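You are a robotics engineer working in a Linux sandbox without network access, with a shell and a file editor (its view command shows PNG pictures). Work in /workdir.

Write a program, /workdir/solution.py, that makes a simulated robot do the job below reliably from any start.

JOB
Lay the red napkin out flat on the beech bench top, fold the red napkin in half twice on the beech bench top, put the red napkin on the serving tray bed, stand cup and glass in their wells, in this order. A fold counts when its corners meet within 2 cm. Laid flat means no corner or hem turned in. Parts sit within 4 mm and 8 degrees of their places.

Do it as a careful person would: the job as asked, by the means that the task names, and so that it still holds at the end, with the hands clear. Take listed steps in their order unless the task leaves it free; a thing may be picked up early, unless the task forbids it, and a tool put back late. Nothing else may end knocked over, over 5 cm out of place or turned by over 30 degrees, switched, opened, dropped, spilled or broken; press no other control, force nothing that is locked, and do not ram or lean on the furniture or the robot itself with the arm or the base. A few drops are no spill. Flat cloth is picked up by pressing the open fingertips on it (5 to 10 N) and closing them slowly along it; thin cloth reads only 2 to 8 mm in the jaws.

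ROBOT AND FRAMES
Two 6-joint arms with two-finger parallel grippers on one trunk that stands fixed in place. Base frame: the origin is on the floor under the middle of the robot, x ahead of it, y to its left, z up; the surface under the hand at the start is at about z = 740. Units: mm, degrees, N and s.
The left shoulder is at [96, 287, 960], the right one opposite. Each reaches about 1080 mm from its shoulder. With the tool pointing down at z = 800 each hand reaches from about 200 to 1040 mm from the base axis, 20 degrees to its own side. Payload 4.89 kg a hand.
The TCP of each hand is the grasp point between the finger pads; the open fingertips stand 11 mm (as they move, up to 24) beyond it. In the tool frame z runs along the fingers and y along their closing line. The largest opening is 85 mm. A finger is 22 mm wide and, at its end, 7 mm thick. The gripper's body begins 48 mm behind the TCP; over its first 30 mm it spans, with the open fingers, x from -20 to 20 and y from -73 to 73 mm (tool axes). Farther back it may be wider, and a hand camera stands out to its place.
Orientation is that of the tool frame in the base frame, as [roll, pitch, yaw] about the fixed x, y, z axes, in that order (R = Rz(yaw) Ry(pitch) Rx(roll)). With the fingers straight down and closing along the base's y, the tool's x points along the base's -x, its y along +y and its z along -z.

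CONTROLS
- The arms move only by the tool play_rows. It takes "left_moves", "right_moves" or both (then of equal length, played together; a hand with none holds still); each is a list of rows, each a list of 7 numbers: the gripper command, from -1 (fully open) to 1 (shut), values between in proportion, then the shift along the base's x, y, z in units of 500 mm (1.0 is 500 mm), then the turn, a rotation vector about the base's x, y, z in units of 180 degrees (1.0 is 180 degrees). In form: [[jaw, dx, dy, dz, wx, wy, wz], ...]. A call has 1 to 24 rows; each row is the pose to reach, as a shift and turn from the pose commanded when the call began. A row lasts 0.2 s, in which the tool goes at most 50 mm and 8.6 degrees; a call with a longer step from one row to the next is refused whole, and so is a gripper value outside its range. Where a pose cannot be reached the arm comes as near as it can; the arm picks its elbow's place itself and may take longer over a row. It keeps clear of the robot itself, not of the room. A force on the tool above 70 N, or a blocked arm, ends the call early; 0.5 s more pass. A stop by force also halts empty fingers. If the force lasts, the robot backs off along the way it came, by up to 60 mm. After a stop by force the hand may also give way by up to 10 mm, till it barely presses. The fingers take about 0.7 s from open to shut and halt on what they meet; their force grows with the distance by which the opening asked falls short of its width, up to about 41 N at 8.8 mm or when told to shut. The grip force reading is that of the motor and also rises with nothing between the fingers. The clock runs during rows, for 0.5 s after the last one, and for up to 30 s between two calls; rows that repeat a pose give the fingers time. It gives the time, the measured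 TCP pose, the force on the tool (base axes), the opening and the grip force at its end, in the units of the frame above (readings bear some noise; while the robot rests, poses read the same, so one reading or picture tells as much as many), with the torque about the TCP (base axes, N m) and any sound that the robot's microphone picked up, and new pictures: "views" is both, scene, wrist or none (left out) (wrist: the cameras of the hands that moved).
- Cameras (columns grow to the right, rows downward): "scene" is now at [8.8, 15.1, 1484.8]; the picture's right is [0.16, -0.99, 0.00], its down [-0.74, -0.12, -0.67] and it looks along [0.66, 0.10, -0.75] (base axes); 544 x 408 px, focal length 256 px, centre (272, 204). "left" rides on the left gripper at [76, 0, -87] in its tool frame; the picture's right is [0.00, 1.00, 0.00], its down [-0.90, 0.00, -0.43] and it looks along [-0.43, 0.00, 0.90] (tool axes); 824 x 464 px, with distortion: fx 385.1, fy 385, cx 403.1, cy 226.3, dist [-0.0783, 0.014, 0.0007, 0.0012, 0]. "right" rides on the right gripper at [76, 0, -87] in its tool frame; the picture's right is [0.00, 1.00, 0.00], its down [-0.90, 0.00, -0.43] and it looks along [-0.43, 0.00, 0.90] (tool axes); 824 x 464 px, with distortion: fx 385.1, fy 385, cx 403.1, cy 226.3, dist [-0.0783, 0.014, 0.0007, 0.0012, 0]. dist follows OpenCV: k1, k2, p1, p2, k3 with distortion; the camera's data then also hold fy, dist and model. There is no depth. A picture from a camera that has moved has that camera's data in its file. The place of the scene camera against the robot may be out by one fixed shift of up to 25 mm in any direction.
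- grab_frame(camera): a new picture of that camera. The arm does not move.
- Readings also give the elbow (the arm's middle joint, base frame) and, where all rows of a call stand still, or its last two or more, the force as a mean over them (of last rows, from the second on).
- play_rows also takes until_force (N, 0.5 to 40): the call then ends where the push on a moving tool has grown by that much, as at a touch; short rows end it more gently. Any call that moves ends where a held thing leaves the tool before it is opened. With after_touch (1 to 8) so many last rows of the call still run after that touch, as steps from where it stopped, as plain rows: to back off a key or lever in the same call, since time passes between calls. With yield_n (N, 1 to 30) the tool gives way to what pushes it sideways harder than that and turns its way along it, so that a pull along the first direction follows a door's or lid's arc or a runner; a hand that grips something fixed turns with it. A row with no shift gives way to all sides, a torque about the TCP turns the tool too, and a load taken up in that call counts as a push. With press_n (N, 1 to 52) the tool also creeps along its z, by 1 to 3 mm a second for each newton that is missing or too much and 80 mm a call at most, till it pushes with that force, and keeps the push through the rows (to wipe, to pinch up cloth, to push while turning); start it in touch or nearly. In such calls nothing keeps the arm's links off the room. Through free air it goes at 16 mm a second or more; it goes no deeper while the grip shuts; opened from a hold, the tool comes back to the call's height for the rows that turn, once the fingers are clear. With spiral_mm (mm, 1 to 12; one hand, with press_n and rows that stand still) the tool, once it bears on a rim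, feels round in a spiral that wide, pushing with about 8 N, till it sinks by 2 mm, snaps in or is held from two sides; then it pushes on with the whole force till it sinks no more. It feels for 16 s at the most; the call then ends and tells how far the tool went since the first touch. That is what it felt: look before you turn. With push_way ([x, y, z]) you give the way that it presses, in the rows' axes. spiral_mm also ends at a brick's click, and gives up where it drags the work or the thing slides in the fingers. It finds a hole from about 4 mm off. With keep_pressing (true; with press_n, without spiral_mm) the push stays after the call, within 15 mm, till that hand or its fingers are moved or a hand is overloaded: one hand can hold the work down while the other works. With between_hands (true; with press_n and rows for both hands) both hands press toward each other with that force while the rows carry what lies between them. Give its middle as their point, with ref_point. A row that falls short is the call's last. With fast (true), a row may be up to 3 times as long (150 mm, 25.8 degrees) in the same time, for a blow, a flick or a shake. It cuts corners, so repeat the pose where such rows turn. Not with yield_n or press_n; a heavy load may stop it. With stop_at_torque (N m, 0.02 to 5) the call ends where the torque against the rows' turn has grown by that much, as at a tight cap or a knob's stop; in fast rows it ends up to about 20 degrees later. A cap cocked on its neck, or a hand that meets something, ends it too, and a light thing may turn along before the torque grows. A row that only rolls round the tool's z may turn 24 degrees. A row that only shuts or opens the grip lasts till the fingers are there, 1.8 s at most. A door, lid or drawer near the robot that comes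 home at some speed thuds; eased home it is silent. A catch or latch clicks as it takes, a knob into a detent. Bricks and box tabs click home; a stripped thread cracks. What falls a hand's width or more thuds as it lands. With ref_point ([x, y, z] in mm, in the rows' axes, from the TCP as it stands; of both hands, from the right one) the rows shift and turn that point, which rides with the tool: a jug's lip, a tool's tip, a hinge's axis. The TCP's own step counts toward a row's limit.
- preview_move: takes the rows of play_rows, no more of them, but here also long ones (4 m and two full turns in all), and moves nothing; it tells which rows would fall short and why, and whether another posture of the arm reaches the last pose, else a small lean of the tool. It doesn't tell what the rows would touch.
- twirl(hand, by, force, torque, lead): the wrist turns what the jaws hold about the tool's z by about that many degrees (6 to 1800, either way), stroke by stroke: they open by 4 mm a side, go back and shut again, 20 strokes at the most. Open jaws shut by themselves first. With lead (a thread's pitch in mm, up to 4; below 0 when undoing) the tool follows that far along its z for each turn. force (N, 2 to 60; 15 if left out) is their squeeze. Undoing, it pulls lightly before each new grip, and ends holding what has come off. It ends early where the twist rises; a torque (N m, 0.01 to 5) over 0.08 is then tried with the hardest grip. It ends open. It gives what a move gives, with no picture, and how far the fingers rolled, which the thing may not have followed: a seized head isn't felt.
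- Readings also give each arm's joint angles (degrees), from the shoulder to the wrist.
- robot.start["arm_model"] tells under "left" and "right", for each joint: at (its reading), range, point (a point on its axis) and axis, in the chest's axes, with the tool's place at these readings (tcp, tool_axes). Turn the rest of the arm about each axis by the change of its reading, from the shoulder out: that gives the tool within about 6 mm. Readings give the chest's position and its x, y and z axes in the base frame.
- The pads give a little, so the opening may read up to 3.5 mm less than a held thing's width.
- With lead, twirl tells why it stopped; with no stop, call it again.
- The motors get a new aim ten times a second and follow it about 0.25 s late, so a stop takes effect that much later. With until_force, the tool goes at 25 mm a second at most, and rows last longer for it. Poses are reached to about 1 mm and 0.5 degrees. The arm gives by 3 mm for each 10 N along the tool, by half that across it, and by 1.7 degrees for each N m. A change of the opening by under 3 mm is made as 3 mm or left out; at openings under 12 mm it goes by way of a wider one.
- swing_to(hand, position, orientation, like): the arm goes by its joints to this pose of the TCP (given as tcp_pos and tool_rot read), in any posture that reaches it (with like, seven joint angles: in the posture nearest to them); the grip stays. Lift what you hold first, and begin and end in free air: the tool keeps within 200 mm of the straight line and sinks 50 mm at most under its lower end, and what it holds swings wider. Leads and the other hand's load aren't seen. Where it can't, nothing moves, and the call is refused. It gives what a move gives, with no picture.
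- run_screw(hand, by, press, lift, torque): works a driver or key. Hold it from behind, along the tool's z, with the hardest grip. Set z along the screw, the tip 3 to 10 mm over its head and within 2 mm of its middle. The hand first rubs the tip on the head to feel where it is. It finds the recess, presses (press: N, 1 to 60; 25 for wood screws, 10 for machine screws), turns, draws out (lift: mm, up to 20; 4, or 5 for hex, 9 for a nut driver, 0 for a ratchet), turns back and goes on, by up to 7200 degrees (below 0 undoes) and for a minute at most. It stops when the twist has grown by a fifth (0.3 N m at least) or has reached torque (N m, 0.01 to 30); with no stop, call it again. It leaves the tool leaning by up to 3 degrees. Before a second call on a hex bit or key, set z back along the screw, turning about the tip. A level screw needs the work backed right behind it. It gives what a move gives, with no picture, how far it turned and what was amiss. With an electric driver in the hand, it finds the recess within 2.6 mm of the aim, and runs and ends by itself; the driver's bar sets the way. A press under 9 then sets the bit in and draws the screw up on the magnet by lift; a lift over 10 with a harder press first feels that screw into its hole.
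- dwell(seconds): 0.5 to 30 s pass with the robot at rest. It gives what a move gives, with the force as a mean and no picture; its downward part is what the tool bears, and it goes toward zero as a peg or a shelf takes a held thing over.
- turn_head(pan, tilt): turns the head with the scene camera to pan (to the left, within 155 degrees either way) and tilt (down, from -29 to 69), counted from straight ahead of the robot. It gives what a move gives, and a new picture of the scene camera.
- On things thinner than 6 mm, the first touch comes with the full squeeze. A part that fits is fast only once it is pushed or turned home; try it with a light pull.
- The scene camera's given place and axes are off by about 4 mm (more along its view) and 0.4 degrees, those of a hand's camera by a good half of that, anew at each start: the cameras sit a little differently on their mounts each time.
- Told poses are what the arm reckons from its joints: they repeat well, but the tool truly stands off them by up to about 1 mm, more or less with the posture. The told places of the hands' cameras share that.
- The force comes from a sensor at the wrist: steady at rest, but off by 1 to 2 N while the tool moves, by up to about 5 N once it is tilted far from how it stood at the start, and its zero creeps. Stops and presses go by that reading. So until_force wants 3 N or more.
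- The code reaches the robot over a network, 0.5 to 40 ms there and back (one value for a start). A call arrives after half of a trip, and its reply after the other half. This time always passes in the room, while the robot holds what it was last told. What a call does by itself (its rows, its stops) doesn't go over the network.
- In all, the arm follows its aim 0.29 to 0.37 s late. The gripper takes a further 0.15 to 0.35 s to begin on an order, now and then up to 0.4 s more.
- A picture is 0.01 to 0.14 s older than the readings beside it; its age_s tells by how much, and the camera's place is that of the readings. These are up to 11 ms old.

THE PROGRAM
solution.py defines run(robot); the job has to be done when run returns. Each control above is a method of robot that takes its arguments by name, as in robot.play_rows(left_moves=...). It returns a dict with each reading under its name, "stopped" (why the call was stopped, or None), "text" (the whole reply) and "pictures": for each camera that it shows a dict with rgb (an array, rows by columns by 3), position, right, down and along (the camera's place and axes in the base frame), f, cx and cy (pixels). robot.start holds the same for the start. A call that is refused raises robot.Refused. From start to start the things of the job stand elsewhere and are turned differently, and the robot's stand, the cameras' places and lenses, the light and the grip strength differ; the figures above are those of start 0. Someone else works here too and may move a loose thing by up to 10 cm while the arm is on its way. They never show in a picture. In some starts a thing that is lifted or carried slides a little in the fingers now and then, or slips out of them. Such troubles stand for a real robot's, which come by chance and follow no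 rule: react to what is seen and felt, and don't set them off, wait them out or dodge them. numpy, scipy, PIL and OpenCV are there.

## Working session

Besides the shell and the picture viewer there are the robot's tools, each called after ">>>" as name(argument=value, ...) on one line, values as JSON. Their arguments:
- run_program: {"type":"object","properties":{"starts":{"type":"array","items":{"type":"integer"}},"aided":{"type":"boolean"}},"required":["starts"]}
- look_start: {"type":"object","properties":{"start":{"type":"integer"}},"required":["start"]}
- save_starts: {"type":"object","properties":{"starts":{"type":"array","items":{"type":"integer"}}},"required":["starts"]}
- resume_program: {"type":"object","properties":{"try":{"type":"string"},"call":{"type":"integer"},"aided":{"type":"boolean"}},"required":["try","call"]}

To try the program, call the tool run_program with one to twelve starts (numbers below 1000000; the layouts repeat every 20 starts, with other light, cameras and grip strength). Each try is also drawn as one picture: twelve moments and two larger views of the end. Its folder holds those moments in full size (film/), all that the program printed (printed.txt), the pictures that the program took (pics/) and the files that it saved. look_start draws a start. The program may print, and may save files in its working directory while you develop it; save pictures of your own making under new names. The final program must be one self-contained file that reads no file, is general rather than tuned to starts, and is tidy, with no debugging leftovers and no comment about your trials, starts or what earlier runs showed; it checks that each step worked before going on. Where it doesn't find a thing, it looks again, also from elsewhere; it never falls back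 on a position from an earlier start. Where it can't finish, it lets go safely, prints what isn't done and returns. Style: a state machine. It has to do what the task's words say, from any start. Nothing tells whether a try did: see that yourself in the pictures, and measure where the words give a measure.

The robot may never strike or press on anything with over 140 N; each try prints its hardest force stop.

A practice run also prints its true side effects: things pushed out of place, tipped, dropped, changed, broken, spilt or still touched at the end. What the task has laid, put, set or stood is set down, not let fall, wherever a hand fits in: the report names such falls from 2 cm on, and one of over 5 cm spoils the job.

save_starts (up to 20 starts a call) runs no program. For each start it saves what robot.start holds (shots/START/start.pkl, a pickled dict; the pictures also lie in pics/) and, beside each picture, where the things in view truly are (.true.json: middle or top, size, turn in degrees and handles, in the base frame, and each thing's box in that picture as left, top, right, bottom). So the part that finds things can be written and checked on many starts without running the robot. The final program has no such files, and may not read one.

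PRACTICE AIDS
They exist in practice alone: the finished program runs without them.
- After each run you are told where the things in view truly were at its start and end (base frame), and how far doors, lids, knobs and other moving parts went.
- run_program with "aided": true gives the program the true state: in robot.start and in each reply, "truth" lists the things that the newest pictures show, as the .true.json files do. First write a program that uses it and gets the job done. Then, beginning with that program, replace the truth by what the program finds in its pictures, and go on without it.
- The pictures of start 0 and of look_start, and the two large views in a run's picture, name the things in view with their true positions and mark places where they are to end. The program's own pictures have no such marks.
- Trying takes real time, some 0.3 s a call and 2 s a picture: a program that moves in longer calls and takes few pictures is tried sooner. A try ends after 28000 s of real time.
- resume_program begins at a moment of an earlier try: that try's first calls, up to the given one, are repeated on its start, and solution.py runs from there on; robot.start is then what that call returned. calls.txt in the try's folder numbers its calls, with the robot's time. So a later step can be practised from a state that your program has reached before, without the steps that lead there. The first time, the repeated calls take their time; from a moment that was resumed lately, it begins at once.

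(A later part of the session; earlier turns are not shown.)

>>> run_program(starts=[2000,2001,2002,2003,2005,2006,2009,2013,2016,2008,2011,2018], aided=true)

```text
start 2000: the program ran to its end; ended at 417 s after 185 calls; force stops 0; side effects: none; picture: runs/105_start2000/film.png
truly, at the start (base frame, mm): red napkin middle [870.0, -134.0, 747.0], its own corners [[835.0, -13.0, 741.0], [916.0, -180.0, 755.0], [885.0, -89.0, 754.0], [999.0, -137.0, 749.0]], 36% lying open; beech bench top top [880.0, 300.0, 740.0], turned 90.0 degrees; serving tray bed top [738.0, 444.0, 746.0], turned -144.0 degrees; serving tray middle [763.0, 410.0, 747.0], turned -144.0 degrees; orange demitasse cup middle [549.0, -103.0, 767.0], turned -110.0 degrees; small water glass middle [605.0, -230.0, 778.0], turned -15.0 degrees; almond cookie box middle [585.0, -370.0, 759.0], turned -3.0 degrees; ground coffee pack middle [585.0, -465.0, 760.0], turned 2.0 degrees; sugar cube box middle [708.0, -420.0, 755.0], turned -87.0 degrees; shipping label middle [825.0, -425.0, 815.0], turned -90.0 degrees
truly, at the end (base frame, mm): red napkin middle [809.0, -34.0, 745.0], its own corners [[609.0, 6.0, 745.0], [921.0, 154.0, 742.0], [931.0, -194.0, 753.0], [899.0, -163.0, 759.0]], 64% lying open; beech bench top top [880.0, 300.0, 740.0], turned 90.0 degrees; serving tray bed top [738.0, 444.0, 746.0], turned -144.0 degrees; serving tray middle [763.0, 410.0, 747.0], turned -144.0 degrees; orange demitasse cup middle [565.0, 701.0, 767.0], turned -56.0 degrees; small water glass middle [542.0, 361.0, 778.0], turned 10.0 degrees; ground coffee pack middle [585.0, -465.0, 760.0], turned 2.0 degrees; almond cookie box middle [585.0, -370.0, 759.0], turned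 -3.0 degrees; brown carton left bottom flap middle [568.0, -615.0, 748.0], turned to 0.0 degrees (shut 90.0, open 0.0); brown carton front bottom flap middle [564.0, -645.0, 742.0], turned to 0.0 degrees (shut 90.0, open 0.0); brown carton left wall middle [650.0, -615.0, 748.0], turned to 2.0 degrees (shut 90.0, open 0.0); sugar cube box middle [708.0, -420.0, 755.0], turned -87.0 degrees; brown carton middle [650.0, -645.0, 742.0], turned -90.0 degrees
truly, parts that move: brown carton left bottom flap turns from 90 (shut) to 0 (open) degrees: 0 at the start, 0 to 0 on the way, 0 at the end; brown carton front bottom flap turns from 90 (shut) to 0 (open) degrees: 0 at the start, 0 to 0 on the way, 0 at the end; brown carton left wall turns from 90 (shut) to 0 (open) degrees: 2 at the start, 2 to 2 on the way, 2 at the end; brown carton left top flap turns from 90 (shut) to 0 (open) degrees: 0 at the start, 0 to 0 on the way, 0 at the end
check_first_fold: the corners do not meet
Not done: fold the napkin twice; put the napkin on the tray; stand the cup in its well; stand the glass in its well

start 2001: the program ran to its end; ended at 375 s after 196 calls; force stops 0; side effects: none; picture: runs/105_start2001/film.png
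truly, at the start (base frame, mm): red napkin middle [682.0, -238.0, 748.0], its own corners [[634.0, -107.0, 741.0], [734.0, -292.0, 759.0], [697.0, -192.0, 753.0], [811.0, -241.0, 749.0]], 36% lying open; beech bench top top [680.0, 200.0, 740.0], turned 90.0 degrees; serving tray bed top [554.0, 264.0, 746.0], turned 27.0 degrees; serving tray middle [535.0, 301.0, 747.0], turned 27.0 degrees; orange demitasse cup middle [423.0, -233.0, 767.0], turned 20.0 degrees; small water glass middle [412.0, -319.0, 778.0], turned -101.0 degrees; shipping label middle [625.0, -525.0, 815.0], turned -90.0 degrees; label feeder middle [655.0, -525.0, 777.0], turned -90.0 degrees; sugar cube box middle [508.0, -520.0, 755.0], turned -87.0 degrees; almond cookie box middle [385.0, -470.0, 759.0], turned -3.0 degrees; ground coffee pack middle [385.0, -565.0, 760.0], turned 2.0 degrees
truly, at the end (base frame, mm): red napkin middle [550.0, 259.0, 753.0], its own corners [[511.0, 145.0, 747.0], [514.0, 171.0, 750.0], [500.0, 151.0, 747.0], [495.0, 154.0, 747.0]], 24% lying open; beech bench top top [680.0, 200.0, 740.0], turned 90.0 degrees; serving tray bed top [554.0, 264.0, 746.0], turned 27.0 degrees; serving tray middle [535.0, 301.0, 747.0], turned 27.0 degrees; orange demitasse cup middle [400.0, 527.0, 767.0], turned 72.0 degrees; small water glass middle [610.0, 567.0, 778.0], turned -46.0 degrees; almond cookie box middle [385.0, -470.0, 759.0], turned -3.0 degrees; shipping label middle [625.0, -525.0, 815.0], turned -90.0 degrees; ground coffee pack middle [385.0, -565.0, 760.0], turned 2.0 degrees; sugar cube box middle [508.0, -520.0, 755.0], turned -87.0 degrees; label feeder middle [655.0, -525.0, 777.0], turned -90.0 degrees; brown carton left wall middle [450.0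, -715.0, 748.0], turned to 2.0 degrees (shut 90.0, open 0.0); brown carton left bottom flap middle [368.0, -715.0, 748.0], turned to 0.0 degrees (shut 90.0, open 0.0); brown carton left top flap middle [533.0, -715.0, 748.0], turned to 0.0 degrees (shut 90.0, open 0.0); brown carton middle [450.0, -745.0, 742.0], turned -90.0 degrees; brown carton front bottom flap middle [364.0, -745.0, 742.0], turned to 0.0 degrees (shut 90.0, open 0.0)
truly, parts that move: brown carton left wall turns from 90 (shut) to 0 (open) degrees: 2 at the start, 2 to 2 on the way, 2 at the end; brown carton left bottom flap turns from 90 (shut) to 0 (open) degrees: 0 at the start, 0 to 0 on the way, 0 at the end; brown carton left top flap turns from 90 (shut) to 0 (open) degrees: 0 at the start, 0 to 0 on the way, 0 at the end; brown carton front top flap turns from 90 (shut) to 0 (open) degrees: 0 at the start, 0 to 0 on the way, 0 at the end; brown carton front bottom flap turns from 90 (shut) to 0 (open) degrees: 0 at the start, 0 to 0 on the way, 0 at the end
clear_workplace: the cup has moved
clear_workplace: the cup is not where it was
Not done: stand the cup in its well; stand the glass in its well

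start 2002: the program ran to its end; ended at 386 s after 192 calls; force stops 0; side effects: none; picture: runs/105_start2002/film.png
truly, at the start (base frame, mm): red napkin middle [814.0, -119.0, 747.0], its own corners [[817.0, 12.0, 741.0], [846.0, -202.0, 758.0], [851.0, -59.0, 759.0], [936.0, -163.0, 749.0]], 36% lying open; beech bench top top [830.0, 300.0, 740.0], turned 90.0 degrees; serving tray bed top [612.0, 644.0, 746.0], turned -169.0 degrees; serving tray middle [621.0, 603.0, 747.0], turned -169.0 degrees; orange demitasse cup middle [564.0, -126.0, 767.0], turned -101.0 degrees; small water glass middle [570.0, -237.0, 778.0], turned -16.0 degrees; almond cookie box middle [535.0, -370.0, 759.0], turned -3.0 degrees
truly, at the end (base frame, mm): red napkin middle [610.0, 640.0, 752.0], its own corners [[532.0, 544.0, 749.0], [547.0, 546.0, 750.0], [538.0, 541.0, 747.0], [535.0, 551.0, 747.0]], 24% lying open; beech bench top top [830.0, 300.0, 740.0], turned 90.0 degrees; serving tray bed top [612.0, 644.0, 746.0], turned -169.0 degrees; serving tray middle [621.0, 603.0, 747.0], turned -169.0 degrees; orange demitasse cup middle [851.0, 521.0, 767.0], turned -73.0 degrees; small water glass middle [855.0, 363.0, 778.0], turned 8.0 degrees; ground coffee pack middle [535.0, -465.0, 760.0], turned 2.0 degrees; almond cookie box middle [535.0, -370.0, 759.0], turned -3.0 degrees; brown carton left bottom flap middle [518.0, -615.0, 748.0], turned to 0.0 degrees (shut 90.0, open 0.0); brown carton front bottom flap middle [514.0, -645.0, 742.0], turned to 0.0 degrees (shut 90.0, open 0.0); brown carton left wall middle [600.0, -615.0, 748.0], turned to 2.0 degrees (shut 90.0, open 0.0); sugar cube box middle [658.0, -420.0, 755.0],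 turned -87.0 degrees; brown carton middle [600.0, -645.0, 742.0], turned -90.0 degrees; shipping label middle [775.0, -425.0, 815.0], turned -90.0 degrees; brown carton left top flap middle [682.0, -615.0, 748.0], turned to 0.0 degrees (shut 90.0, open 0.0)
truly, parts that move: brown carton left bottom flap turns from 90 (shut) to 0 (open) degrees: 0 at the start, 0 to 0 on the way, 0 at the end; brown carton front bottom flap turns from 90 (shut) to 0 (open) degrees: 0 at the start, 0 to 0 on the way, 0 at the end; brown carton left wall turns from 90 (shut) to 0 (open) degrees: 2 at the start, 2 to 2 on the way, 2 at the end; brown carton left top flap turns from 90 (shut) to 0 (open) degrees: 0 at the start, 0 to 0 on the way, 0 at the end; brown carton front top flap turns from 90 (shut) to 0 (open) degrees: 0 at the start, 0 to 0 on the way, 0 at the end
Not done: stand the cup in its well; stand the glass in its well

start 2003: the program ran to its end; ended at 409 s after 216 calls; force stops 0; side effects: none; picture: runs/105_start2003/film.png
truly, at the start (base frame, mm): red napkin middle [781.0, -219.0, 747.0], its own corners [[744.0, -96.0, 741.0], [825.0, -270.0, 756.0], [796.0, -175.0, 753.0], [909.0, -223.0, 749.0]], 36% lying open; beech bench top top [780.0, 250.0, 740.0], turned 90.0 degrees; serving tray bed top [683.0, 289.0, 746.0], turned 36.0 degrees; serving tray middle [659.0, 323.0, 747.0], turned 36.0 degrees; orange demitasse cup middle [471.0, -141.0, 767.0], turned -118.0 degrees; small water glass middle [535.0, -236.0, 778.0], turned -12.0 degrees; almond cookie box middle [485.0, -420.0, 759.0], turned -3.0 degrees; shipping label middle [725.0, -475.0, 815.0], turned -90.0 degrees; sugar cube box middle [608.0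, -470.0, 755.0], turned -87.0 degrees
truly, at the end (base frame, mm): red napkin middle [690.0, 280.0, 751.0], its own corners [[678.0, 163.0, 749.0], [676.0, 178.0, 750.0], [673.0, 157.0, 747.0], [667.0, 162.0, 747.0]], 26% lying open; beech bench top top [780.0, 250.0, 740.0], turned 90.0 degrees; serving tray bed top [664.0, 281.0, 746.0], turned 32.0 degrees; serving tray middle [642.0, 316.0, 747.0], turned 32.0 degrees; orange demitasse cup middle [440.0, 470.0, 767.0], turned -73.0 degrees; small water glass middle [593.0, 580.0, 778.0], turned 43.0 degrees; ground coffee pack middle [485.0, -515.0, 760.0], turned 2.0 degrees; almond cookie box middle [485.0, -420.0, 759.0], turned -3.0 degrees; sugar cube box middle [608.0, -470.0, 755.0], turned -87.0 degrees; brown carton left bottom flap middle [468.0, -665.0, 748.0], turned to 0.0 degrees (shut 90.0, open 0.0); shipping label middle [725.0, -475.0, 815.0], turned -90.0 degrees; brown carton left wall middle [550.0, -665.0, 748.0], turned to 2.0 degrees (shut 90.0, open 0.0); brown carton front bottom flap middle [464.0, -695.0, 742.0], turned to 0.0 degrees (shut 90.0, open 0.0); brown carton middle [550.0, -695.0, 742.0], turned -90.0 degrees; brown carton left top flap middle [632.0, -665.0, 748.0], turned to 0.0 degrees (shut 90.0, open 0.0); label feeder middle [755.0, -475.0, 777.0], turned -90.0 degrees
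truly, parts that move: brown carton left bottom flap turns from 90 (shut) to 0 (open) degrees: 0 at the start, 0 to 0 on the way, 0 at the end; brown carton left wall turns from 90 (shut) to 0 (open) degrees: 2 at the start, 2 to 2 on the way, 2 at the end; brown carton front bottom flap turns from 90 (shut) to 0 (open) degrees: 0 at the start, 0 to 0 on the way, 0 at the end; brown carton left top flap turns from 90 (shut) to 0 (open) degrees: 0 at the start, 0 to 0 on the way, 0 at the end; brown carton front top flap turns from 90 (shut) to 0 (open) degrees: 0 at the start, 0 to 0 on the way, 0 at the end
survey: the cup was not found
clear_workplace: the glass has moved
clear_workplace: the glass is not where it was
Not done: put the napkin on the tray; stand the cup in its well; stand the glass in its well

start 2005: the program ran to its end; ended at 414 s after 180 calls; force stops 0; side effects: none; picture: runs/105_start2005/film.png
truly, at the start (base frame, mm): red napkin middle [772.0, -211.0, 748.0], its own corners [[718.0, -84.0, 741.0], [820.0, -265.0, 754.0], [783.0, -164.0, 754.0], [899.0, -204.0, 749.0]], 36% lying open; beech bench top top [780.0, 250.0, 740.0], turned 90.0 degrees; serving tray bed top [693.0, 411.0, 746.0], turned 174.0 degrees; serving tray middle [689.0, 369.0, 747.0], turned 174.0 degrees; orange demitasse cup middle [476.0, -78.0, 767.0], turned -5.0 degrees; small water glass middle [536.0, -266.0, 778.0], turned 125.0 degrees; almond cookie box middle [485.0, -420.0, 759.0], turned -3.0 degrees
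truly, at the end (base frame, mm): red napkin middle [611.0, -44.0, 741.0], its own corners [[789.0, 135.0, 741.0], [435.0, 132.0, 741.0], [438.0, -222.0, 741.0], [795.0, -208.0, 741.0]], 99% lying open; beech bench top top [780.0, 250.0, 740.0], turned 90.0 degrees; serving tray bed top [693.0, 411.0, 746.0], turned 174.0 degrees; serving tray middle [689.0, 369.0, 747.0], turned 174.0 degrees; orange demitasse cup middle [438.0, 459.0, 767.0], turned 34.0 degrees; small water glass middle [447.0, 614.0, 778.0], turned -169.0 degrees; ground coffee pack middle [485.0, -515.0, 760.0], turned 2.0 degrees; almond cookie box middle [485.0, -420.0, 759.0], turned -3.0 degrees; sugar cube box middle [608.0, -470.0, 755.0], turned -87.0 degrees; brown carton left bottom flap middle [468.0, -665.0, 748.0], turned to 0.0 degrees (shut 90.0, open 0.0); shipping label middle [725.0, -475.0, 815.0], turned -90.0 degrees; brown carton left wall middle [550.0, -665.0, 748.0], turned to 2.0 degrees (shut 90.0, open 0.0); brown carton front bottom flap middle [464.0, -695.0, 742.0], turned to 0.0 degrees (shut 90.0, open 0.0); brown carton middle [550.0, -695.0, 742.0], turned -90.0 degrees; brown carton left top flap middle [632.0, -665.0, 748.0], turned to 0.0 degrees (shut 90.0, open 0.0); label feeder middle [755.0, -475.0, 777.0], turned -90.0 degrees
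truly, parts that move: brown carton left bottom flap turns from 90 (shut) to 0 (open) degrees: 0 at the start, 0 to 0 on the way, 0 at the end; brown carton left wall turns from 90 (shut) to 0 (open) degrees: 2 at the start, 2 to 2 on the way, 2 at the end; brown carton front bottom flap turns from 90 (shut) to 0 (open) degrees: 0 at the start, 0 to 0 on the way, 0 at the end; brown carton left top flap turns from 90 (shut) to 0 (open) degrees: 0 at the start, 0 to 0 on the way, 0 at the end
Not done: fold the napkin twice; put the napkin on the tray; stand the cup in its well; stand the glass in its well

start 2006: the program ran to its end; ended at 409 s after 181 calls; force stops 0; side effects: none; picture: runs/105_start2006/film.png
truly, at the start (base frame, mm): red napkin middle [762.0, -305.0, 748.0], its own corners [[691.0, -173.0, 741.0], [813.0, -366.0, 756.0], [773.0, -257.0, 753.0], [891.0, -295.0, 749.0]], 37% lying open; beech bench top top [780.0, 150.0, 740.0], turned 90.0 degrees; serving tray bed top [743.0, 348.0, 746.0], turned 81.0 degrees; serving tray middle [701.0, 354.0, 747.0], turned 81.0 degrees; orange demitasse cup middle [489.0, -224.0, 767.0], turned -25.0 degrees; small water glass middle [580.0, -335.0, 778.0], turned -83.0 degrees; shipping label middle [725.0, -575.0, 815.0], turned -90.0 degrees; label feeder middle [755.0, -575.0, 777.0], turned -90.0 degrees; sugar cube box middle [608.0, -570.0, 755.0], turned -87.0 degrees; almond cookie box middle [485.0, -520.0, 759.0], turned -3.0 degrees; ground coffee pack middle [485.0, -615.0, 760.0], turned 2.0 degrees
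truly, at the end (base frame, mm): red napkin middle [524.0, 28.0, 747.0], its own corners [[621.0, 102.0, 757.0], [635.0, 143.0, 752.0], [694.0, -55.0, 755.0], [378.0, -121.0, 740.0]], 52% lying open; beech bench top top [780.0, 150.0, 740.0], turned 90.0 degrees; serving tray bed top [743.0, 348.0, 746.0], turned 81.0 degrees; serving tray middle [701.0, 354.0, 747.0], turned 81.0 degrees; orange demitasse cup middle [436.0, 478.0, 767.0], turned 33.0 degrees; small water glass middle [446.0, 333.0, 778.0], turned -56.0 degrees; almond cookie box middle [485.0, -520.0, 759.0], turned -3.0 degrees; ground coffee pack middle [485.0, -615.0, 760.0], turned 2.0 degrees; sugar cube box middle [608.0, -570.0, 755.0], turned -87.0 degrees; shipping label middle [725.0, -575.0, 815.0], turned -90.0 degrees; brown carton left bottom flap middle [468.0, -765.0, 748.0], turned to 0.0 degrees (shut 90.0, open 0.0)
truly, parts that move: brown carton left top flap turns from 90 (shut) to 0 (open) degrees: 0 at the start, 0 to 0 on the way, 0 at the end; brown carton left bottom flap turns from 90 (shut) to 0 (open) degrees: 0 at the start, 0 to 0 on the way, 0 at the end
check_first_fold: the corners do not meet
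Not done: fold the napkin twice; put the napkin on the tray; stand the cup in its well; stand the glass in its well

start 2009: the program ran to its end; ended at 378 s after 192 calls; force stops 0; side effects: none; picture: runs/105_start2009/film.png
truly, at the start (base frame, mm): red napkin middle [718.0, -240.0, 748.0], its own corners [[676.0, -117.0, 741.0], [771.0, -291.0, 758.0], [730.0, -193.0, 755.0], [845.0, -234.0, 749.0]], 36% lying open; beech bench top top [730.0, 200.0, 740.0], turned 90.0 degrees; serving tray bed top [629.0, 534.0, 746.0], turned 112.0 degrees; serving tray middle [590.0, 518.0, 747.0], turned 112.0 degrees; orange demitasse cup middle [486.0, -177.0, 767.0], turned 161.0 degrees; small water glass middle [481.0, -285.0, 778.0], turned 95.0 degrees
truly, at the end (base frame, mm): red napkin middle [624.0, 533.0, 753.0], its own corners [[560.0, 424.0, 747.0], [567.0, 442.0, 749.0], [572.0, 427.0, 747.0], [567.0, 436.0, 747.0]], 23% lying open; beech bench top top [730.0, 200.0, 740.0], turned 90.0 degrees; serving tray bed top [629.0, 534.0, 746.0], turned 112.0 degrees; serving tray middle [590.0, 518.0, 747.0], turned 112.0 degrees; orange demitasse cup middle [854.0, 418.0, 767.0], turned -167.0 degrees; small water glass middle [396.0, 296.0, 778.0], turned 118.0 degrees; almond cookie box middle [435.0, -470.0, 759.0], turned -3.0 degrees; ground coffee pack middle [435.0, -565.0, 760.0], turned 2.0 degrees; sugar cube box middle [558.0, -520.0, 755.0], turned -87.0 degrees; shipping label middle [675.0, -525.0, 815.0], turned -90.0 degrees; brown carton left bottom flap middle [418.0, -715.0, 748.0], turned to 0.0 degrees (shut 90.0, open 0.0); label feeder middle [705.0, -525.0, 777.0], turned -90.0 degrees; brown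 carton left wall middle [500.0, -715.0, 748.0], turned to 2.0 degrees (shut 90.0, open 0.0); brown carton front bottom flap middle [414.0, -745.0, 742.0], turned to 0.0 degrees (shut 90.0, open 0.0); brown carton left top flap middle [582.0, -715.0, 748.0], turned to 0.0 degrees (shut 90.0, open 0.0); brown carton middle [500.0, -745.0, 742.0], turned -90.0 degrees
truly, parts that move: brown carton left bottom flap turns from 90 (shut) to 0 (open) degrees: 0 at the start, 0 to 0 on the way, 0 at the end; brown carton left wall turns from 90 (shut) to 0 (open) degrees: 2 at the start, 2 to 2 on the way, 2 at the end; brown carton front bottom flap turns from 90 (shut) to 0 (open) degrees: 0 at the start, 0 to 0 on the way, 0 at the end; brown carton left top flap turns from 90 (shut) to 0 (open) degrees: 0 at the start, 0 to 0 on the way, 0 at the end
Not done: stand the cup in its well; stand the glass in its well

start 2013: the program ran to its end; ended at 373 s after 182 calls; force stops 0; side effects: none; picture: runs/105_start2013/film.png
truly, at the start (base frame, mm): red napkin middle [713.0, -251.0, 748.0], its own corners [[695.0, -115.0, 741.0], [762.0, -319.0, 756.0], [733.0, -209.0, 753.0], [838.0, -274.0, 749.0]], 36% lying open; beech bench top top [730.0, 200.0, 740.0], turned 90.0 degrees; serving tray bed top [643.0, 407.0, 746.0], turned 144.0 degrees; serving tray middle [619.0, 373.0, 747.0], turned 144.0 degrees; orange demitasse cup middle [429.0, -138.0, 767.0], turned -122.0 degrees; small water glass middle [453.0, -289.0, 778.0], turned 69.0 degrees
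truly, at the end (base frame, mm): red napkin middle [649.0, 407.0, 753.0], its own corners [[658.0, 285.0, 747.0], [664.0, 294.0, 748.0], [669.0, 286.0, 747.0], [660.0, 292.0, 747.0]], 24% lying open; beech bench top top [730.0, 200.0, 740.0], turned 90.0 degrees; serving tray bed top [643.0, 407.0, 746.0], turned 144.0 degrees; serving tray middle [619.0, 373.0, 747.0], turned 144.0 degrees; orange demitasse cup middle [389.0, 567.0, 767.0], turned -57.0 degrees; small water glass middle [842.0, 528.0, 778.0], turned 113.0 degrees; almond cookie box middle [435.0, -470.0, 759.0], turned -3.0 degrees; ground coffee pack middle [435.0, -565.0, 760.0], turned 2.0 degrees; sugar cube box middle [558.0, -520.0, 755.0], turned -87.0 degrees; shipping label middle [675.0, -525.0, 815.0], turned -90.0 degrees; brown carton left bottom flap middle [418.0, -715.0, 748.0], turned to 0.0 degrees (shut 90.0, open 0.0); label feeder middle [705.0, -525.0, 777.0], turned -90.0 degrees; brown carton left wall middle [500.0, -715.0, 748.0], turned to 2.0 degrees (shut 90.0, open 0.0); brown carton front bottom flap middle [414.0, -745.0, 742.0], turned to 0.0 degrees (shut 90.0, open 0.0); brown carton left top flap middle [582.0, -715.0, 748.0], turned to 0.0 degrees (shut 90.0, open 0.0); brown carton middle [500.0, -745.0, 742.0], turned -90.0 degrees
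truly, parts that move: brown carton left bottom flap turns from 90 (shut) to 0 (open) degrees: 0 at the start, 0 to 0 on the way, 0 at the end; brown carton left wall turns from 90 (shut) to 0 (open) degrees: 2 at the start, 2 to 2 on the way, 2 at the end; brown carton front bottom flap turns from 90 (shut) to 0 (open) degrees: 0 at the start, 0 to 0 on the way, 0 at the end; brown carton left top flap turns from 90 (shut) to 0 (open) degrees: 0 at the start, 0 to 0 on the way, 0 at the end
Not done: stand the cup in its well; stand the glass in its well

start 2016: the program ran to its end; ended at 411 s after 177 calls; force stops 0; side effects: none; picture: runs/105_start2016/film.png
truly, at the start (base frame, mm): red napkin middle [840.0, -196.0, 748.0], its own corners [[816.0, -68.0, 741.0], [881.0, -241.0, 753.0], [856.0, -153.0, 754.0], [968.0, -208.0, 749.0]], 36% lying open; beech bench top top [830.0, 250.0, 740.0], turned 90.0 degrees; serving tray bed top [727.0, 410.0, 746.0], turned 126.0 degrees; serving tray middle [693.0, 386.0, 747.0], turned 126.0 degrees; orange demitasse cup middle [600.0, -145.0, 767.0], turned -139.0 degrees; small water glass middle [557.0, -263.0, 778.0], turned 22.0 degrees; shipping label middle [775.0, -475.0, 815.0], turned -90.0 degrees; sugar cube box middle [658.0, -470.0, 755.0], turned -87.0 degrees; almond cookie box middle [535.0, -420.0, 759.0], turned -3.0 degrees; label feeder middle [805.0, -475.0, 777.0], turned -90.0 degrees; ground coffee pack middle [535.0, -515.0, 760.0], turned 2.0 degrees
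truly, at the end (base frame, mm): red napkin middle [535.0, 15.0, 746.0], its own corners [[628.0, 154.0, 756.0], [646.0, 135.0, 752.0], [685.0, -102.0, 747.0], [422.0, -116.0, 740.0]], 51% lying open; beech bench top top [830.0, 250.0, 740.0], turned 90.0 degrees; serving tray bed top [727.0, 410.0, 746.0], turned 126.0 degrees; serving tray middle [693.0, 386.0, 747.0], turned 126.0 degrees; orange demitasse cup middle [496.0, 621.0, 767.0], turned -97.0 degrees; small water glass middle [643.0, 615.0, 778.0], turned 76.0 degrees; ground coffee pack middle [535.0, -515.0, 760.0], turned 2.0 degrees; almond cookie box middle [535.0, -420.0, 759.0], turned -3.0 degrees; brown carton left bottom flap middle [518.0, -665.0, 748.0], turned to 0.0 degrees (shut 90.0, open 0.0); sugar cube box middle [658.0, -470.0, 755.0], turned -87.0 degrees; brown carton front bottom flap middle [514.0, -695.0, 742.0], turned to 0.0 degrees (shut 90.0, open 0.0); brown carton left wall middle [600.0, -665.0, 748.0], turned to 2.0 degrees (shut 90.0, open 0.0); shipping label middle [775.0, -475.0, 815.0], turned -90.0 degrees; brown carton middle [600.0, -695.0, 742.0], turned -90.0 degrees
truly, parts that move: brown carton left bottom flap turns from 90 (shut) to 0 (open) degrees: 0 at the start, 0 to 0 on the way, 0 at the end; brown carton front bottom flap turns from 90 (shut) to 0 (open) degrees: 0 at the start, 0 to 0 on the way, 0 at the end; brown carton left wall turns from 90 (shut) to 0 (open) degrees: 2 at the start, 2 to 2 on the way, 2 at the end; brown carton left top flap turns from 90 (shut) to 0 (open) degrees: 0 at the start, 0 to 0 on the way, 0 at the end
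check_first_fold: the corners do not meet
Not done: fold the napkin twice; put the napkin on the tray; stand the cup in its well; stand the glass in its well

start 2008: the program ran to its end; ended at 408 s after 191 calls; force stops 0; side effects: none; picture: runs/105_start2008/film.png
truly, at the start (base frame, mm): red napkin middle [713.0, -343.0, 748.0], its own corners [[655.0, -230.0, 741.0], [759.0, -379.0, 755.0], [719.0, -296.0, 759.0], [836.0, -321.0, 747.0]], 37% lying open; beech bench top top [680.0, 100.0, 740.0], turned 90.0 degrees; serving tray bed top [631.0, 135.0, 746.0], turned 56.0 degrees; serving tray middle [596.0, 158.0, 747.0], turned 56.0 degrees; orange demitasse cup middle [439.0, -247.0, 767.0], turned -109.0 degrees; small water glass middle [407.0, -362.0, 778.0], turned -47.0 degrees; shipping label middle [625.0, -625.0, 815.0], turned -90.0 degrees; label feeder middle [655.0, -625.0, 777.0], turned -90.0 degrees; sugar cube box middle [508.0, -620.0, 755.0], turned -87.0 degrees; almond cookie box middle [385.0, -570.0, 759.0], turned -3.0 degrees; ground coffee pack middle [385.0, -665.0, 760.0], turned 2.0 degrees
truly, at the end (base frame, mm): red napkin middle [701.0, -255.0, 742.0], its own corners [[590.0, -68.0, 741.0], [594.0, -417.0, 756.0], [658.0, -437.0, 741.0], [664.0, -98.0, 740.0]], 57% lying open; beech bench top top [680.0, 100.0, 740.0], turned 90.0 degrees; serving tray bed top [631.0, 135.0, 746.0], turned 56.0 degrees; serving tray middle [596.0, 158.0, 747.0], turned 56.0 degrees; orange demitasse cup middle [400.0, 324.0, 767.0], turned -78.0 degrees; small water glass middle [523.0, 435.0, 778.0], turned 4.0 degrees; almond cookie box middle [385.0, -570.0, 759.0], turned -3.0 degrees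; shipping label middle [625.0, -625.0, 815.0], turned -90.0 degrees; sugar cube box middle [508.0, -620.0, 755.0], turned -87.0 degrees; ground coffee pack middle [385.0, -665.0, 760.0], turned 2.0 degrees; label feeder middle [655.0, -625.0, 777.0], turned -90.0 degrees
truly, parts that move: brown carton left bottom flap turns from 90 (shut) to 0 (open) degrees: 0 at the start, 0 to 0 on the way, 0 at the end; brown carton left wall turns from 90 (shut) to 0 (open) degrees: 2 at the start, 2 to 2 on the way, 2 at the end; brown carton left top flap turns from 90 (shut) to 0 (open) degrees: 0 at the start, 0 to 0 on the way, 0 at the end; brown carton front bottom flap turns from 90 (shut) to 0 (open) degrees: 0 at the start, 0 to 0 on the way, 0 at the end
clear_workplace: the glass has moved
clear_workplace: the glass is not where it was
check_first_fold: the corners do not meet
Not done: fold the napkin twice; put the napkin on the tray; stand the cup in its well; stand the glass in its well

start 2011: the program ran to its end; ended at 413 s after 192 calls; force stops 0; side effects: none; picture: runs/105_start2011/film.png
truly, at the start (base frame, mm): red napkin middle [688.0, -309.0, 747.0], its own corners [[644.0, -189.0, 741.0], [734.0, -354.0, 754.0], [702.0, -263.0, 754.0], [816.0, -305.0, 748.0]], 36% lying open; beech bench top top [680.0, 150.0, 740.0], turned 90.0 degrees; serving tray bed top [597.0, 230.0, 746.0], turned 78.0 degrees; serving tray middle [556.0, 239.0, 747.0], turned 78.0 degrees; orange demitasse cup middle [347.0, -203.0, 767.0], turned -171.0 degrees; small water glass middle [443.0, -357.0, 778.0], turned 168.0 degrees; shipping label middle [625.0, -575.0, 815.0], turned -90.0 degrees; label feeder middle [655.0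, -575.0, 777.0], turned -90.0 degrees; sugar cube box middle [508.0, -570.0, 755.0], turned -87.0 degrees; almond cookie box middle [385.0, -520.0, 759.0], turned -3.0 degrees; ground coffee pack middle [385.0, -615.0, 760.0], turned 2.0 degrees
truly, at the end (base frame, mm): red napkin middle [494.0, -59.0, 745.0], its own corners [[544.0, -178.0, 746.0], [549.0, -169.0, 743.0], [516.0, -182.0, 744.0], [470.0, 22.0, 783.0]], 27% lying open; beech bench top top [680.0, 150.0, 740.0], turned 90.0 degrees; serving tray bed top [597.0, 230.0, 746.0], turned 78.0 degrees; serving tray middle [556.0, 239.0, 747.0], turned 78.0 degrees; orange demitasse cup middle [436.0, 499.0, 767.0], turned -110.0 degrees; small water glass middle [583.0, 488.0, 778.0], turned -141.0 degrees; almond cookie box middle [385.0, -520.0, 759.0], turned -3.0 degrees; shipping label middle [625.0, -575.0, 815.0], turned -90.0 degrees; sugar cube box middle [508.0, -570.0, 755.0], turned -87.0 degrees; ground coffee pack middle [385.0, -615.0, 760.0], turned 2.0 degrees; label feeder middle [655.0, -575.0, 777.0], turned -90.0 degrees; brown carton left wall middle [450.0, -765.0, 748.0], turned to 2.0 degrees (shut 90.0, open 0.0); brown carton left bottom flap middle [368.0, -765.0, 748.0], turned to 0.0 degrees (shut 90.0, open 0.0)
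truly, parts that move: brown carton left wall turns from 90 (shut) to 0 (open) degrees: 2 at the start, 2 to 2 on the way, 2 at the end; brown carton left top flap turns from 90 (shut) to 0 (open) degrees: 0 at the start, 0 to 0 on the way, 0 at the end; brown carton left bottom flap turns from 90 (shut) to 0 (open) degrees: 0 at the start, 0 to 0 on the way, 0 at the end
Not done: put the napkin on the tray; stand the cup in its well; stand the glass in its well

start 2018: the program ran to its end; ended at 442 s after 225 calls; force stops 0; side effects: none; picture: runs/105_start2018/film.png
truly, at the start (base frame, mm): red napkin middle [653.0, -298.0, 748.0], its own corners [[626.0, -162.0, 741.0], [692.0, -367.0, 758.0], [674.0, -254.0, 753.0], [781.0, -317.0, 749.0]], 37% lying open; beech bench top top [730.0, 150.0, 740.0], turned 90.0 degrees; serving tray bed top [527.0, 247.0, 746.0], turned -108.0 degrees; serving tray middle [567.0, 234.0, 747.0], turned -108.0 degrees; orange demitasse cup middle [396.0, -235.0, 767.0], turned 103.0 degrees; small water glass middle [504.0, -379.0, 778.0], turned 60.0 degrees; shipping label middle [675.0, -575.0, 815.0], turned -90.0 degrees; label feeder middle [705.0, -575.0, 777.0], turned -90.0 degrees; sugar cube box middle [558.0, -570.0, 755.0], turned -87.0 degrees; almond cookie box middle [435.0, -520.0, 759.0], turned -3.0 degrees; ground coffee pack middle [435.0, -615.0, 760.0], turned 2.0 degrees
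truly, at the end (base frame, mm): red napkin middle [528.0, 239.0, 752.0], its own corners [[636.0, 306.0, 752.0], [623.0, 311.0, 748.0], [619.0, 308.0, 762.0], [472.0, 268.0, 764.0]], 24% lying open; beech bench top top [730.0, 150.0, 740.0], turned 90.0 degrees; serving tray bed top [527.0, 247.0, 746.0], turned -108.0 degrees; serving tray middle [567.0, 234.0, 747.0], turned -108.0 degrees; orange demitasse cup middle [850.0, 293.0, 767.0], turned 131.0 degrees; small water glass middle [783.0, 451.0, 778.0], turned 99.0 degrees; almond cookie box middle [435.0, -520.0, 759.0], turned -3.0 degrees; ground coffee pack middle [435.0, -615.0, 760.0], turned 2.0 degrees; sugar cube box middle [558.0, -570.0, 755.0], turned -87.0 degrees; shipping label middle [675.0, -575.0, 815.0], turned -90.0 degrees; label feeder middle [705.0, -575.0, 777.0], turned -90.0 degrees; brown carton left bottom flap middle [418.0, -765.0, 748.0], turned to 0.0 degrees (shut 90.0, open 0.0); brown carton left wall middle [500.0, -765.0, 748.0], turned to 2.0 degrees (shut 90.0, open 0.0)
truly, parts that move: brown carton left wall turns from 90 (shut) to 0 (open) degrees: 2 at the start, 2 to 2 on the way, 2 at the end; brown carton left top flap turns from 90 (shut) to 0 (open) degrees: 0 at the start, 0 to 0 on the way, 0 at the end; brown carton front top flap turns from 90 (shut) to 0 (open) degrees: 0 at the start, 0 to 0 on the way, 0 at the end; brown carton left bottom flap turns from 90 (shut) to 0 (open) degrees: 0 at the start, 0 to 0 on the way, 0 at the end
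Not done: put the napkin on the tray; stand the cup in its well; stand the glass in its well
```

```bash
cd /workdir/dev; TAGS=flat,FOLD1,near,down,freed,FOLD2,held,towgrip,towlift,unpinned,towed,SERVED python3 fb.py 105
```

```text
--- 2000 {'once': 1}
  flat t 341.0 sides [357. 346. 359. 347.] diag 12 z [1. 5. 1. 1.] F1 top-bottom [[-9, -24, -3], [-32, -26, -3]]
--- 2001 {'once': 1}
   ! the cup has moved
   ! the cup is not where it was
  flat t 220.2 sides [349. 350. 358. 337.] diag 16 z [1. 1. 1. 1.] F1 top-bottom [[2, -14, 0], [-1, -8, -2]]
   near      z  1 ( 13,  0,  0) (-23, 16, 59) ( -7, 16, 57) max 71 xy 39
   down      z  1 ( 13,  0,  0) ( -2, 23, 33) ( 14, 22, 30) max 43 xy 27
   freed     z  1 ( 12, -1,  0) ( -5, 13,  5) ( 12, 13,  2) max 23 xy 22
   FOLD2     z  1 ( 12, -1,  0) ( -3, 14,  4) ( 15, 10,  0) max 22 xy 22
   held      z  0 ( 12, -1,  1) ( -3, 14,  2) ( 16,  8,  2) max 22 xy 22
   towgrip   z  0 ( 12, -1,  1) ( -3, 14,  1) ( 16,  8,  2) max 22 xy 22
   towlift   z  0 ( 12, -1,  1) ( -3, 14,  1) ( 16,  8,  2) max 22 xy 22
   unpinned  z  1 ( 11, -1,  0) ( -1, 16,  3) ( 21,  7,  0) max 24 xy 23
   towed     z  7 (  5,  2,  0) ( -1, 23,  3) ( 17,  6,  0) max 25 xy 25
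   SERVED    z  7 (  5,  2,  0) ( -2, 25,  3) ( 17,  7,  0) max 26 xy 26
--- 2002 {'once': 1}
  flat t 220.2 sides [351. 348. 355. 342.] diag 18 z [1. 1. 1. 1.] F1 top-bottom [[1, -13, -1], [2, -11, 0]]
   near      z  1 ( 12, -0,  0) (-33, 14, 61) (-15, 13, 60) max 77 xy 47
   down      z  1 ( 12, -1,  0) ( -4, 18, 32) ( 13, 16, 30) max 41 xy 25
   freed     z  1 ( 11, -2,  0) ( -2,  5,  6) (  3, -4,  4) max 16 xy 14
   FOLD2     z  1 ( 11, -2,  0) (  7,  6,  3) ( 11, -4,  1) max 11 xy 11
   held      z  0 ( 12, -1,  1) (  2,  6,  1) ( 13, -3,  2) max 14 xy 14
   towgrip   z  0 ( 12, -1,  1) (  2,  6,  1) ( 13, -3,  2) max 14 xy 14
   towlift   z  0 ( 12, -1,  1) (  2,  6,  1) ( 13, -3,  2) max 14 xy 14
   unpinned  z  1 ( 11, -2,  0) (  3,  6,  1) ( 12, -5,  0) max 14 xy 14
   towed     z  7 ( 11,  1,  0) (  9, 10,  2) (  6, -4,  0) max 14 xy 14
   SERVED    z  7 ( 10, -0,  0) (  8, 10,  3) (  6, -5,  2) max 15 xy 15
--- 2003 {'once': 1}
   ! the cup was not found
   ! the glass has moved
   ! the glass is not where it was
  flat t 243.5 sides [356. 348. 354. 340.] diag 20 z [1. 1. 1. 1.] F1 top-bottom [[2, -12, 0], [-1, -11, 0]]
   near      z  1 ( 11,  1,  0) (-43, 16, 65) (-26, 14, 64) max 85 xy 55
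   down      z  1 ( 11,  1,  0) (-20, 24, 35) ( -2, 20, 35) max 52 xy 38
   freed     z  1 ( 11,  0,  0) ( -3, 11,  3) (  9,  9,  2) max 18 xy 18
   FOLD2     z  1 ( 11,  0,  0) ( -3,  8,  2) ( 12,  5,  1) max 17 xy 17
   held      z  0 ( 12,  1,  1) ( -3,  9,  1) ( 12,  5,  2) max 17 xy 17
   towgrip   z  0 ( 11,  0,  2) ( -3,  8,  1) ( 12,  4,  2) max 17 xy 17
   towlift   z  0 ( 12,  1,  2) ( -3,  8,  1) ( 12,  4,  2) max 17 xy 17
   unpinned  z  1 ( 12, -1,  0) ( -3,  9,  2) ( 11,  3,  1) max 17 xy 17
   towed     z  7 (  8,  1,  0) ( -6, 17,  3) (  6,  8,  2) max 21 xy 21
--- 2005 {'once': 1}
--- 2006 {'once': 1}
  flat t 221.3 sides [354. 349. 356. 345.] diag 15 z [1. 1. 1. 1.] F1 top-bottom [[-8, -8, 0], [0, -11, -3]]
--- 2008 {'once': 1}
   ! the glass has moved
   ! the glass is not where it was
  flat t 292.7 sides [343. 349. 356. 352.] diag 29 z [ 1. 21.  1.  1.] F1 top-bottom [[-3, -24, -17], [0, -9, 1]]
--- 2009 {'once': 1}
  flat t 195.1 sides [352. 350. 354. 339.] diag 18 z [1. 1. 1. 1.] F1 top-bottom [[2, -13, -1], [0, -9, -1]]
   near      z  1 ( 12,  1,  0) (-35, 10, 64) (-19, 10, 63) max 80 xy 48
   down      z  1 ( 12,  1,  0) (-13, 12, 35) (  4,  9, 34) max 44 xy 27
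   freed     z  1 ( 13,  0,  0) ( -8, -1,  6) (  9, -8,  9) max 21 xy 20
   FOLD2     z  1 ( 13,  1,  0) ( -4, -1,  1) ( 13, -7,  0) max 18 xy 18
   FOLD2     z  1 ( 13,  1,  0) ( -4, -1,  1) ( 14, -7,  0) max 19 xy 19
   held      z  0 ( 13,  1,  1) ( -5, -1,  1) ( 14, -8,  2) max 20 xy 20
   towgrip   z  0 ( 14,  1,  1) ( -4, -1,  1) ( 15, -8,  2) max 20 xy 20
   towlift   z  0 ( 14,  1,  1) ( -4, -1,  1) ( 15, -8,  2) max 20 xy 20
   unpinned  z  1 ( 13,  1,  0) ( -3, -1,  1) ( 14, -9,  0) max 19 xy 19
   towed     z  7 ( 10, -0,  0) ( -6,  3,  2) (  8,-12,  0) max 21 xy 21
   SERVED    z  7 ( 10,  1,  0) ( -5,  2,  2) (  8,-11,  0) max 19 xy 19
--- 2011 {'once': 1}
  flat t 266.3 sides [352. 353. 356. 336.] diag 20 z [3. 1. 1. 1.] F1 top-bottom [[1, -12, -1], [-1, -9, -3]]
   near      z  6 (-10, -1, -3) (-28, 20, 50) (-198,138, 28) max 243 xy 241
   down      z  6 (-10, -1, -3) ( -2, 22, 21) (-164,141, 39) max 220 xy 216
   freed     z  6 (-11, -2, -3) (  8, 17, -1) (-163,139, 39) max 218 xy 214
   FOLD2     z  6 (-10, -2, -3) (  8, 18, -2) (-163,139, 39) max 218 xy 214
--- 2013 {'once': 1}
  flat t 203.1 sides [351. 350. 354. 341.] diag 20 z [1. 1. 1. 1.] F1 top-bottom [[1, -15, 0], [1, -8, -1]]
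   near      z  1 ( 13, -1,  0) (-31, 14, 65) (-15, 12, 65) max 80 xy 46
   down      z  1 ( 12, -1,  0) (-11, 13, 35) (  6,  9, 35) max 44 xy 27
   freed     z  1 ( 12, -1,  0) ( -2, -0,  2) (  5, -7,  0) max 15 xy 14
   FOLD2     z  1 ( 12, -1,  0) ( -2, -1,  2) (  9, -6,  0) max 14 xy 14
   held      z  0 ( 13, -2,  1) ( -1, -0,  1) ( 11, -7,  2) max 14 xy 14
   towgrip   z  0 ( 13, -2,  1) ( -2, -1,  1) ( 11, -7,  2) max 14 xy 14
   towlift   z  0 ( 13, -2,  1) ( -2, -1,  1) ( 11, -7,  2) max 14 xy 14
   unpinned  z  1 ( 13, -1,  0) ( -1, -0,  2) ( 11, -7,  1) max 14 xy 14
   towed     z  6 ( 11, -1,  1) (  2,  4,  2) (  2, -7,  1) max 11 xy 11
   SERVED    z  7 ( 11, -1,  0) (  2,  4,  1) (  2, -7,  0) max 11 xy 11
--- 2016 {'once': 1}
  flat t 223.4 sides [353. 351. 357. 339.] diag 26 z [3. 1. 1. 1.] F1 top-bottom [[0, -20, 0], [-1, -18, -1]]
--- 2018 {'once': 1}
  flat t 257.4 sides [353. 349. 356. 338.] diag 15 z [1. 1. 1. 1.] F1 top-bottom [[-18, -3, 0], [1, 0, 1]]
   near      z  4 ( -1,  0,  1) (-40, 10, 66) (-174, 69, 12) max 188 xy 188
   down      z  4 ( -1,  0,  1) (-14,  9, 39) (-149, 67, 11) max 164 xy 164
   freed     z  4 ( -1, -1,  1) ( -3,  1, 13) (-152, 66,  4) max 166 xy 166
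   FOLD2     z  3 ( -2, -1,  0) ( -2, -0,  8) (-150, 67,  5) max 165 xy 164
   FOLD2     z  3 ( -2,  0,  1) (  5,  3,  9) (-59,154,  6) max 165 xy 165
   held      z  3 ( -2,  0,  1) (  5,  3,  9) (-59,155,  6) max 166 xy 166
   towgrip   z  4 ( -8,  6, -1) ( -1,  6,  8) (-53,132,  8) max 142 xy 142
   towlift   z  4 ( -9,  7, -2) ( -2, 10,  9) (-54,155, 29) max 167 xy 164
   unpinned  z  3 ( -9,  8, -1) ( -2, 10, 10) (-52,158, 30) max 169 xy 166
   towed     z 13 (-12,  7, -5) (-12, 12,  7) (-59,155, 13) max 167 xy 166
```

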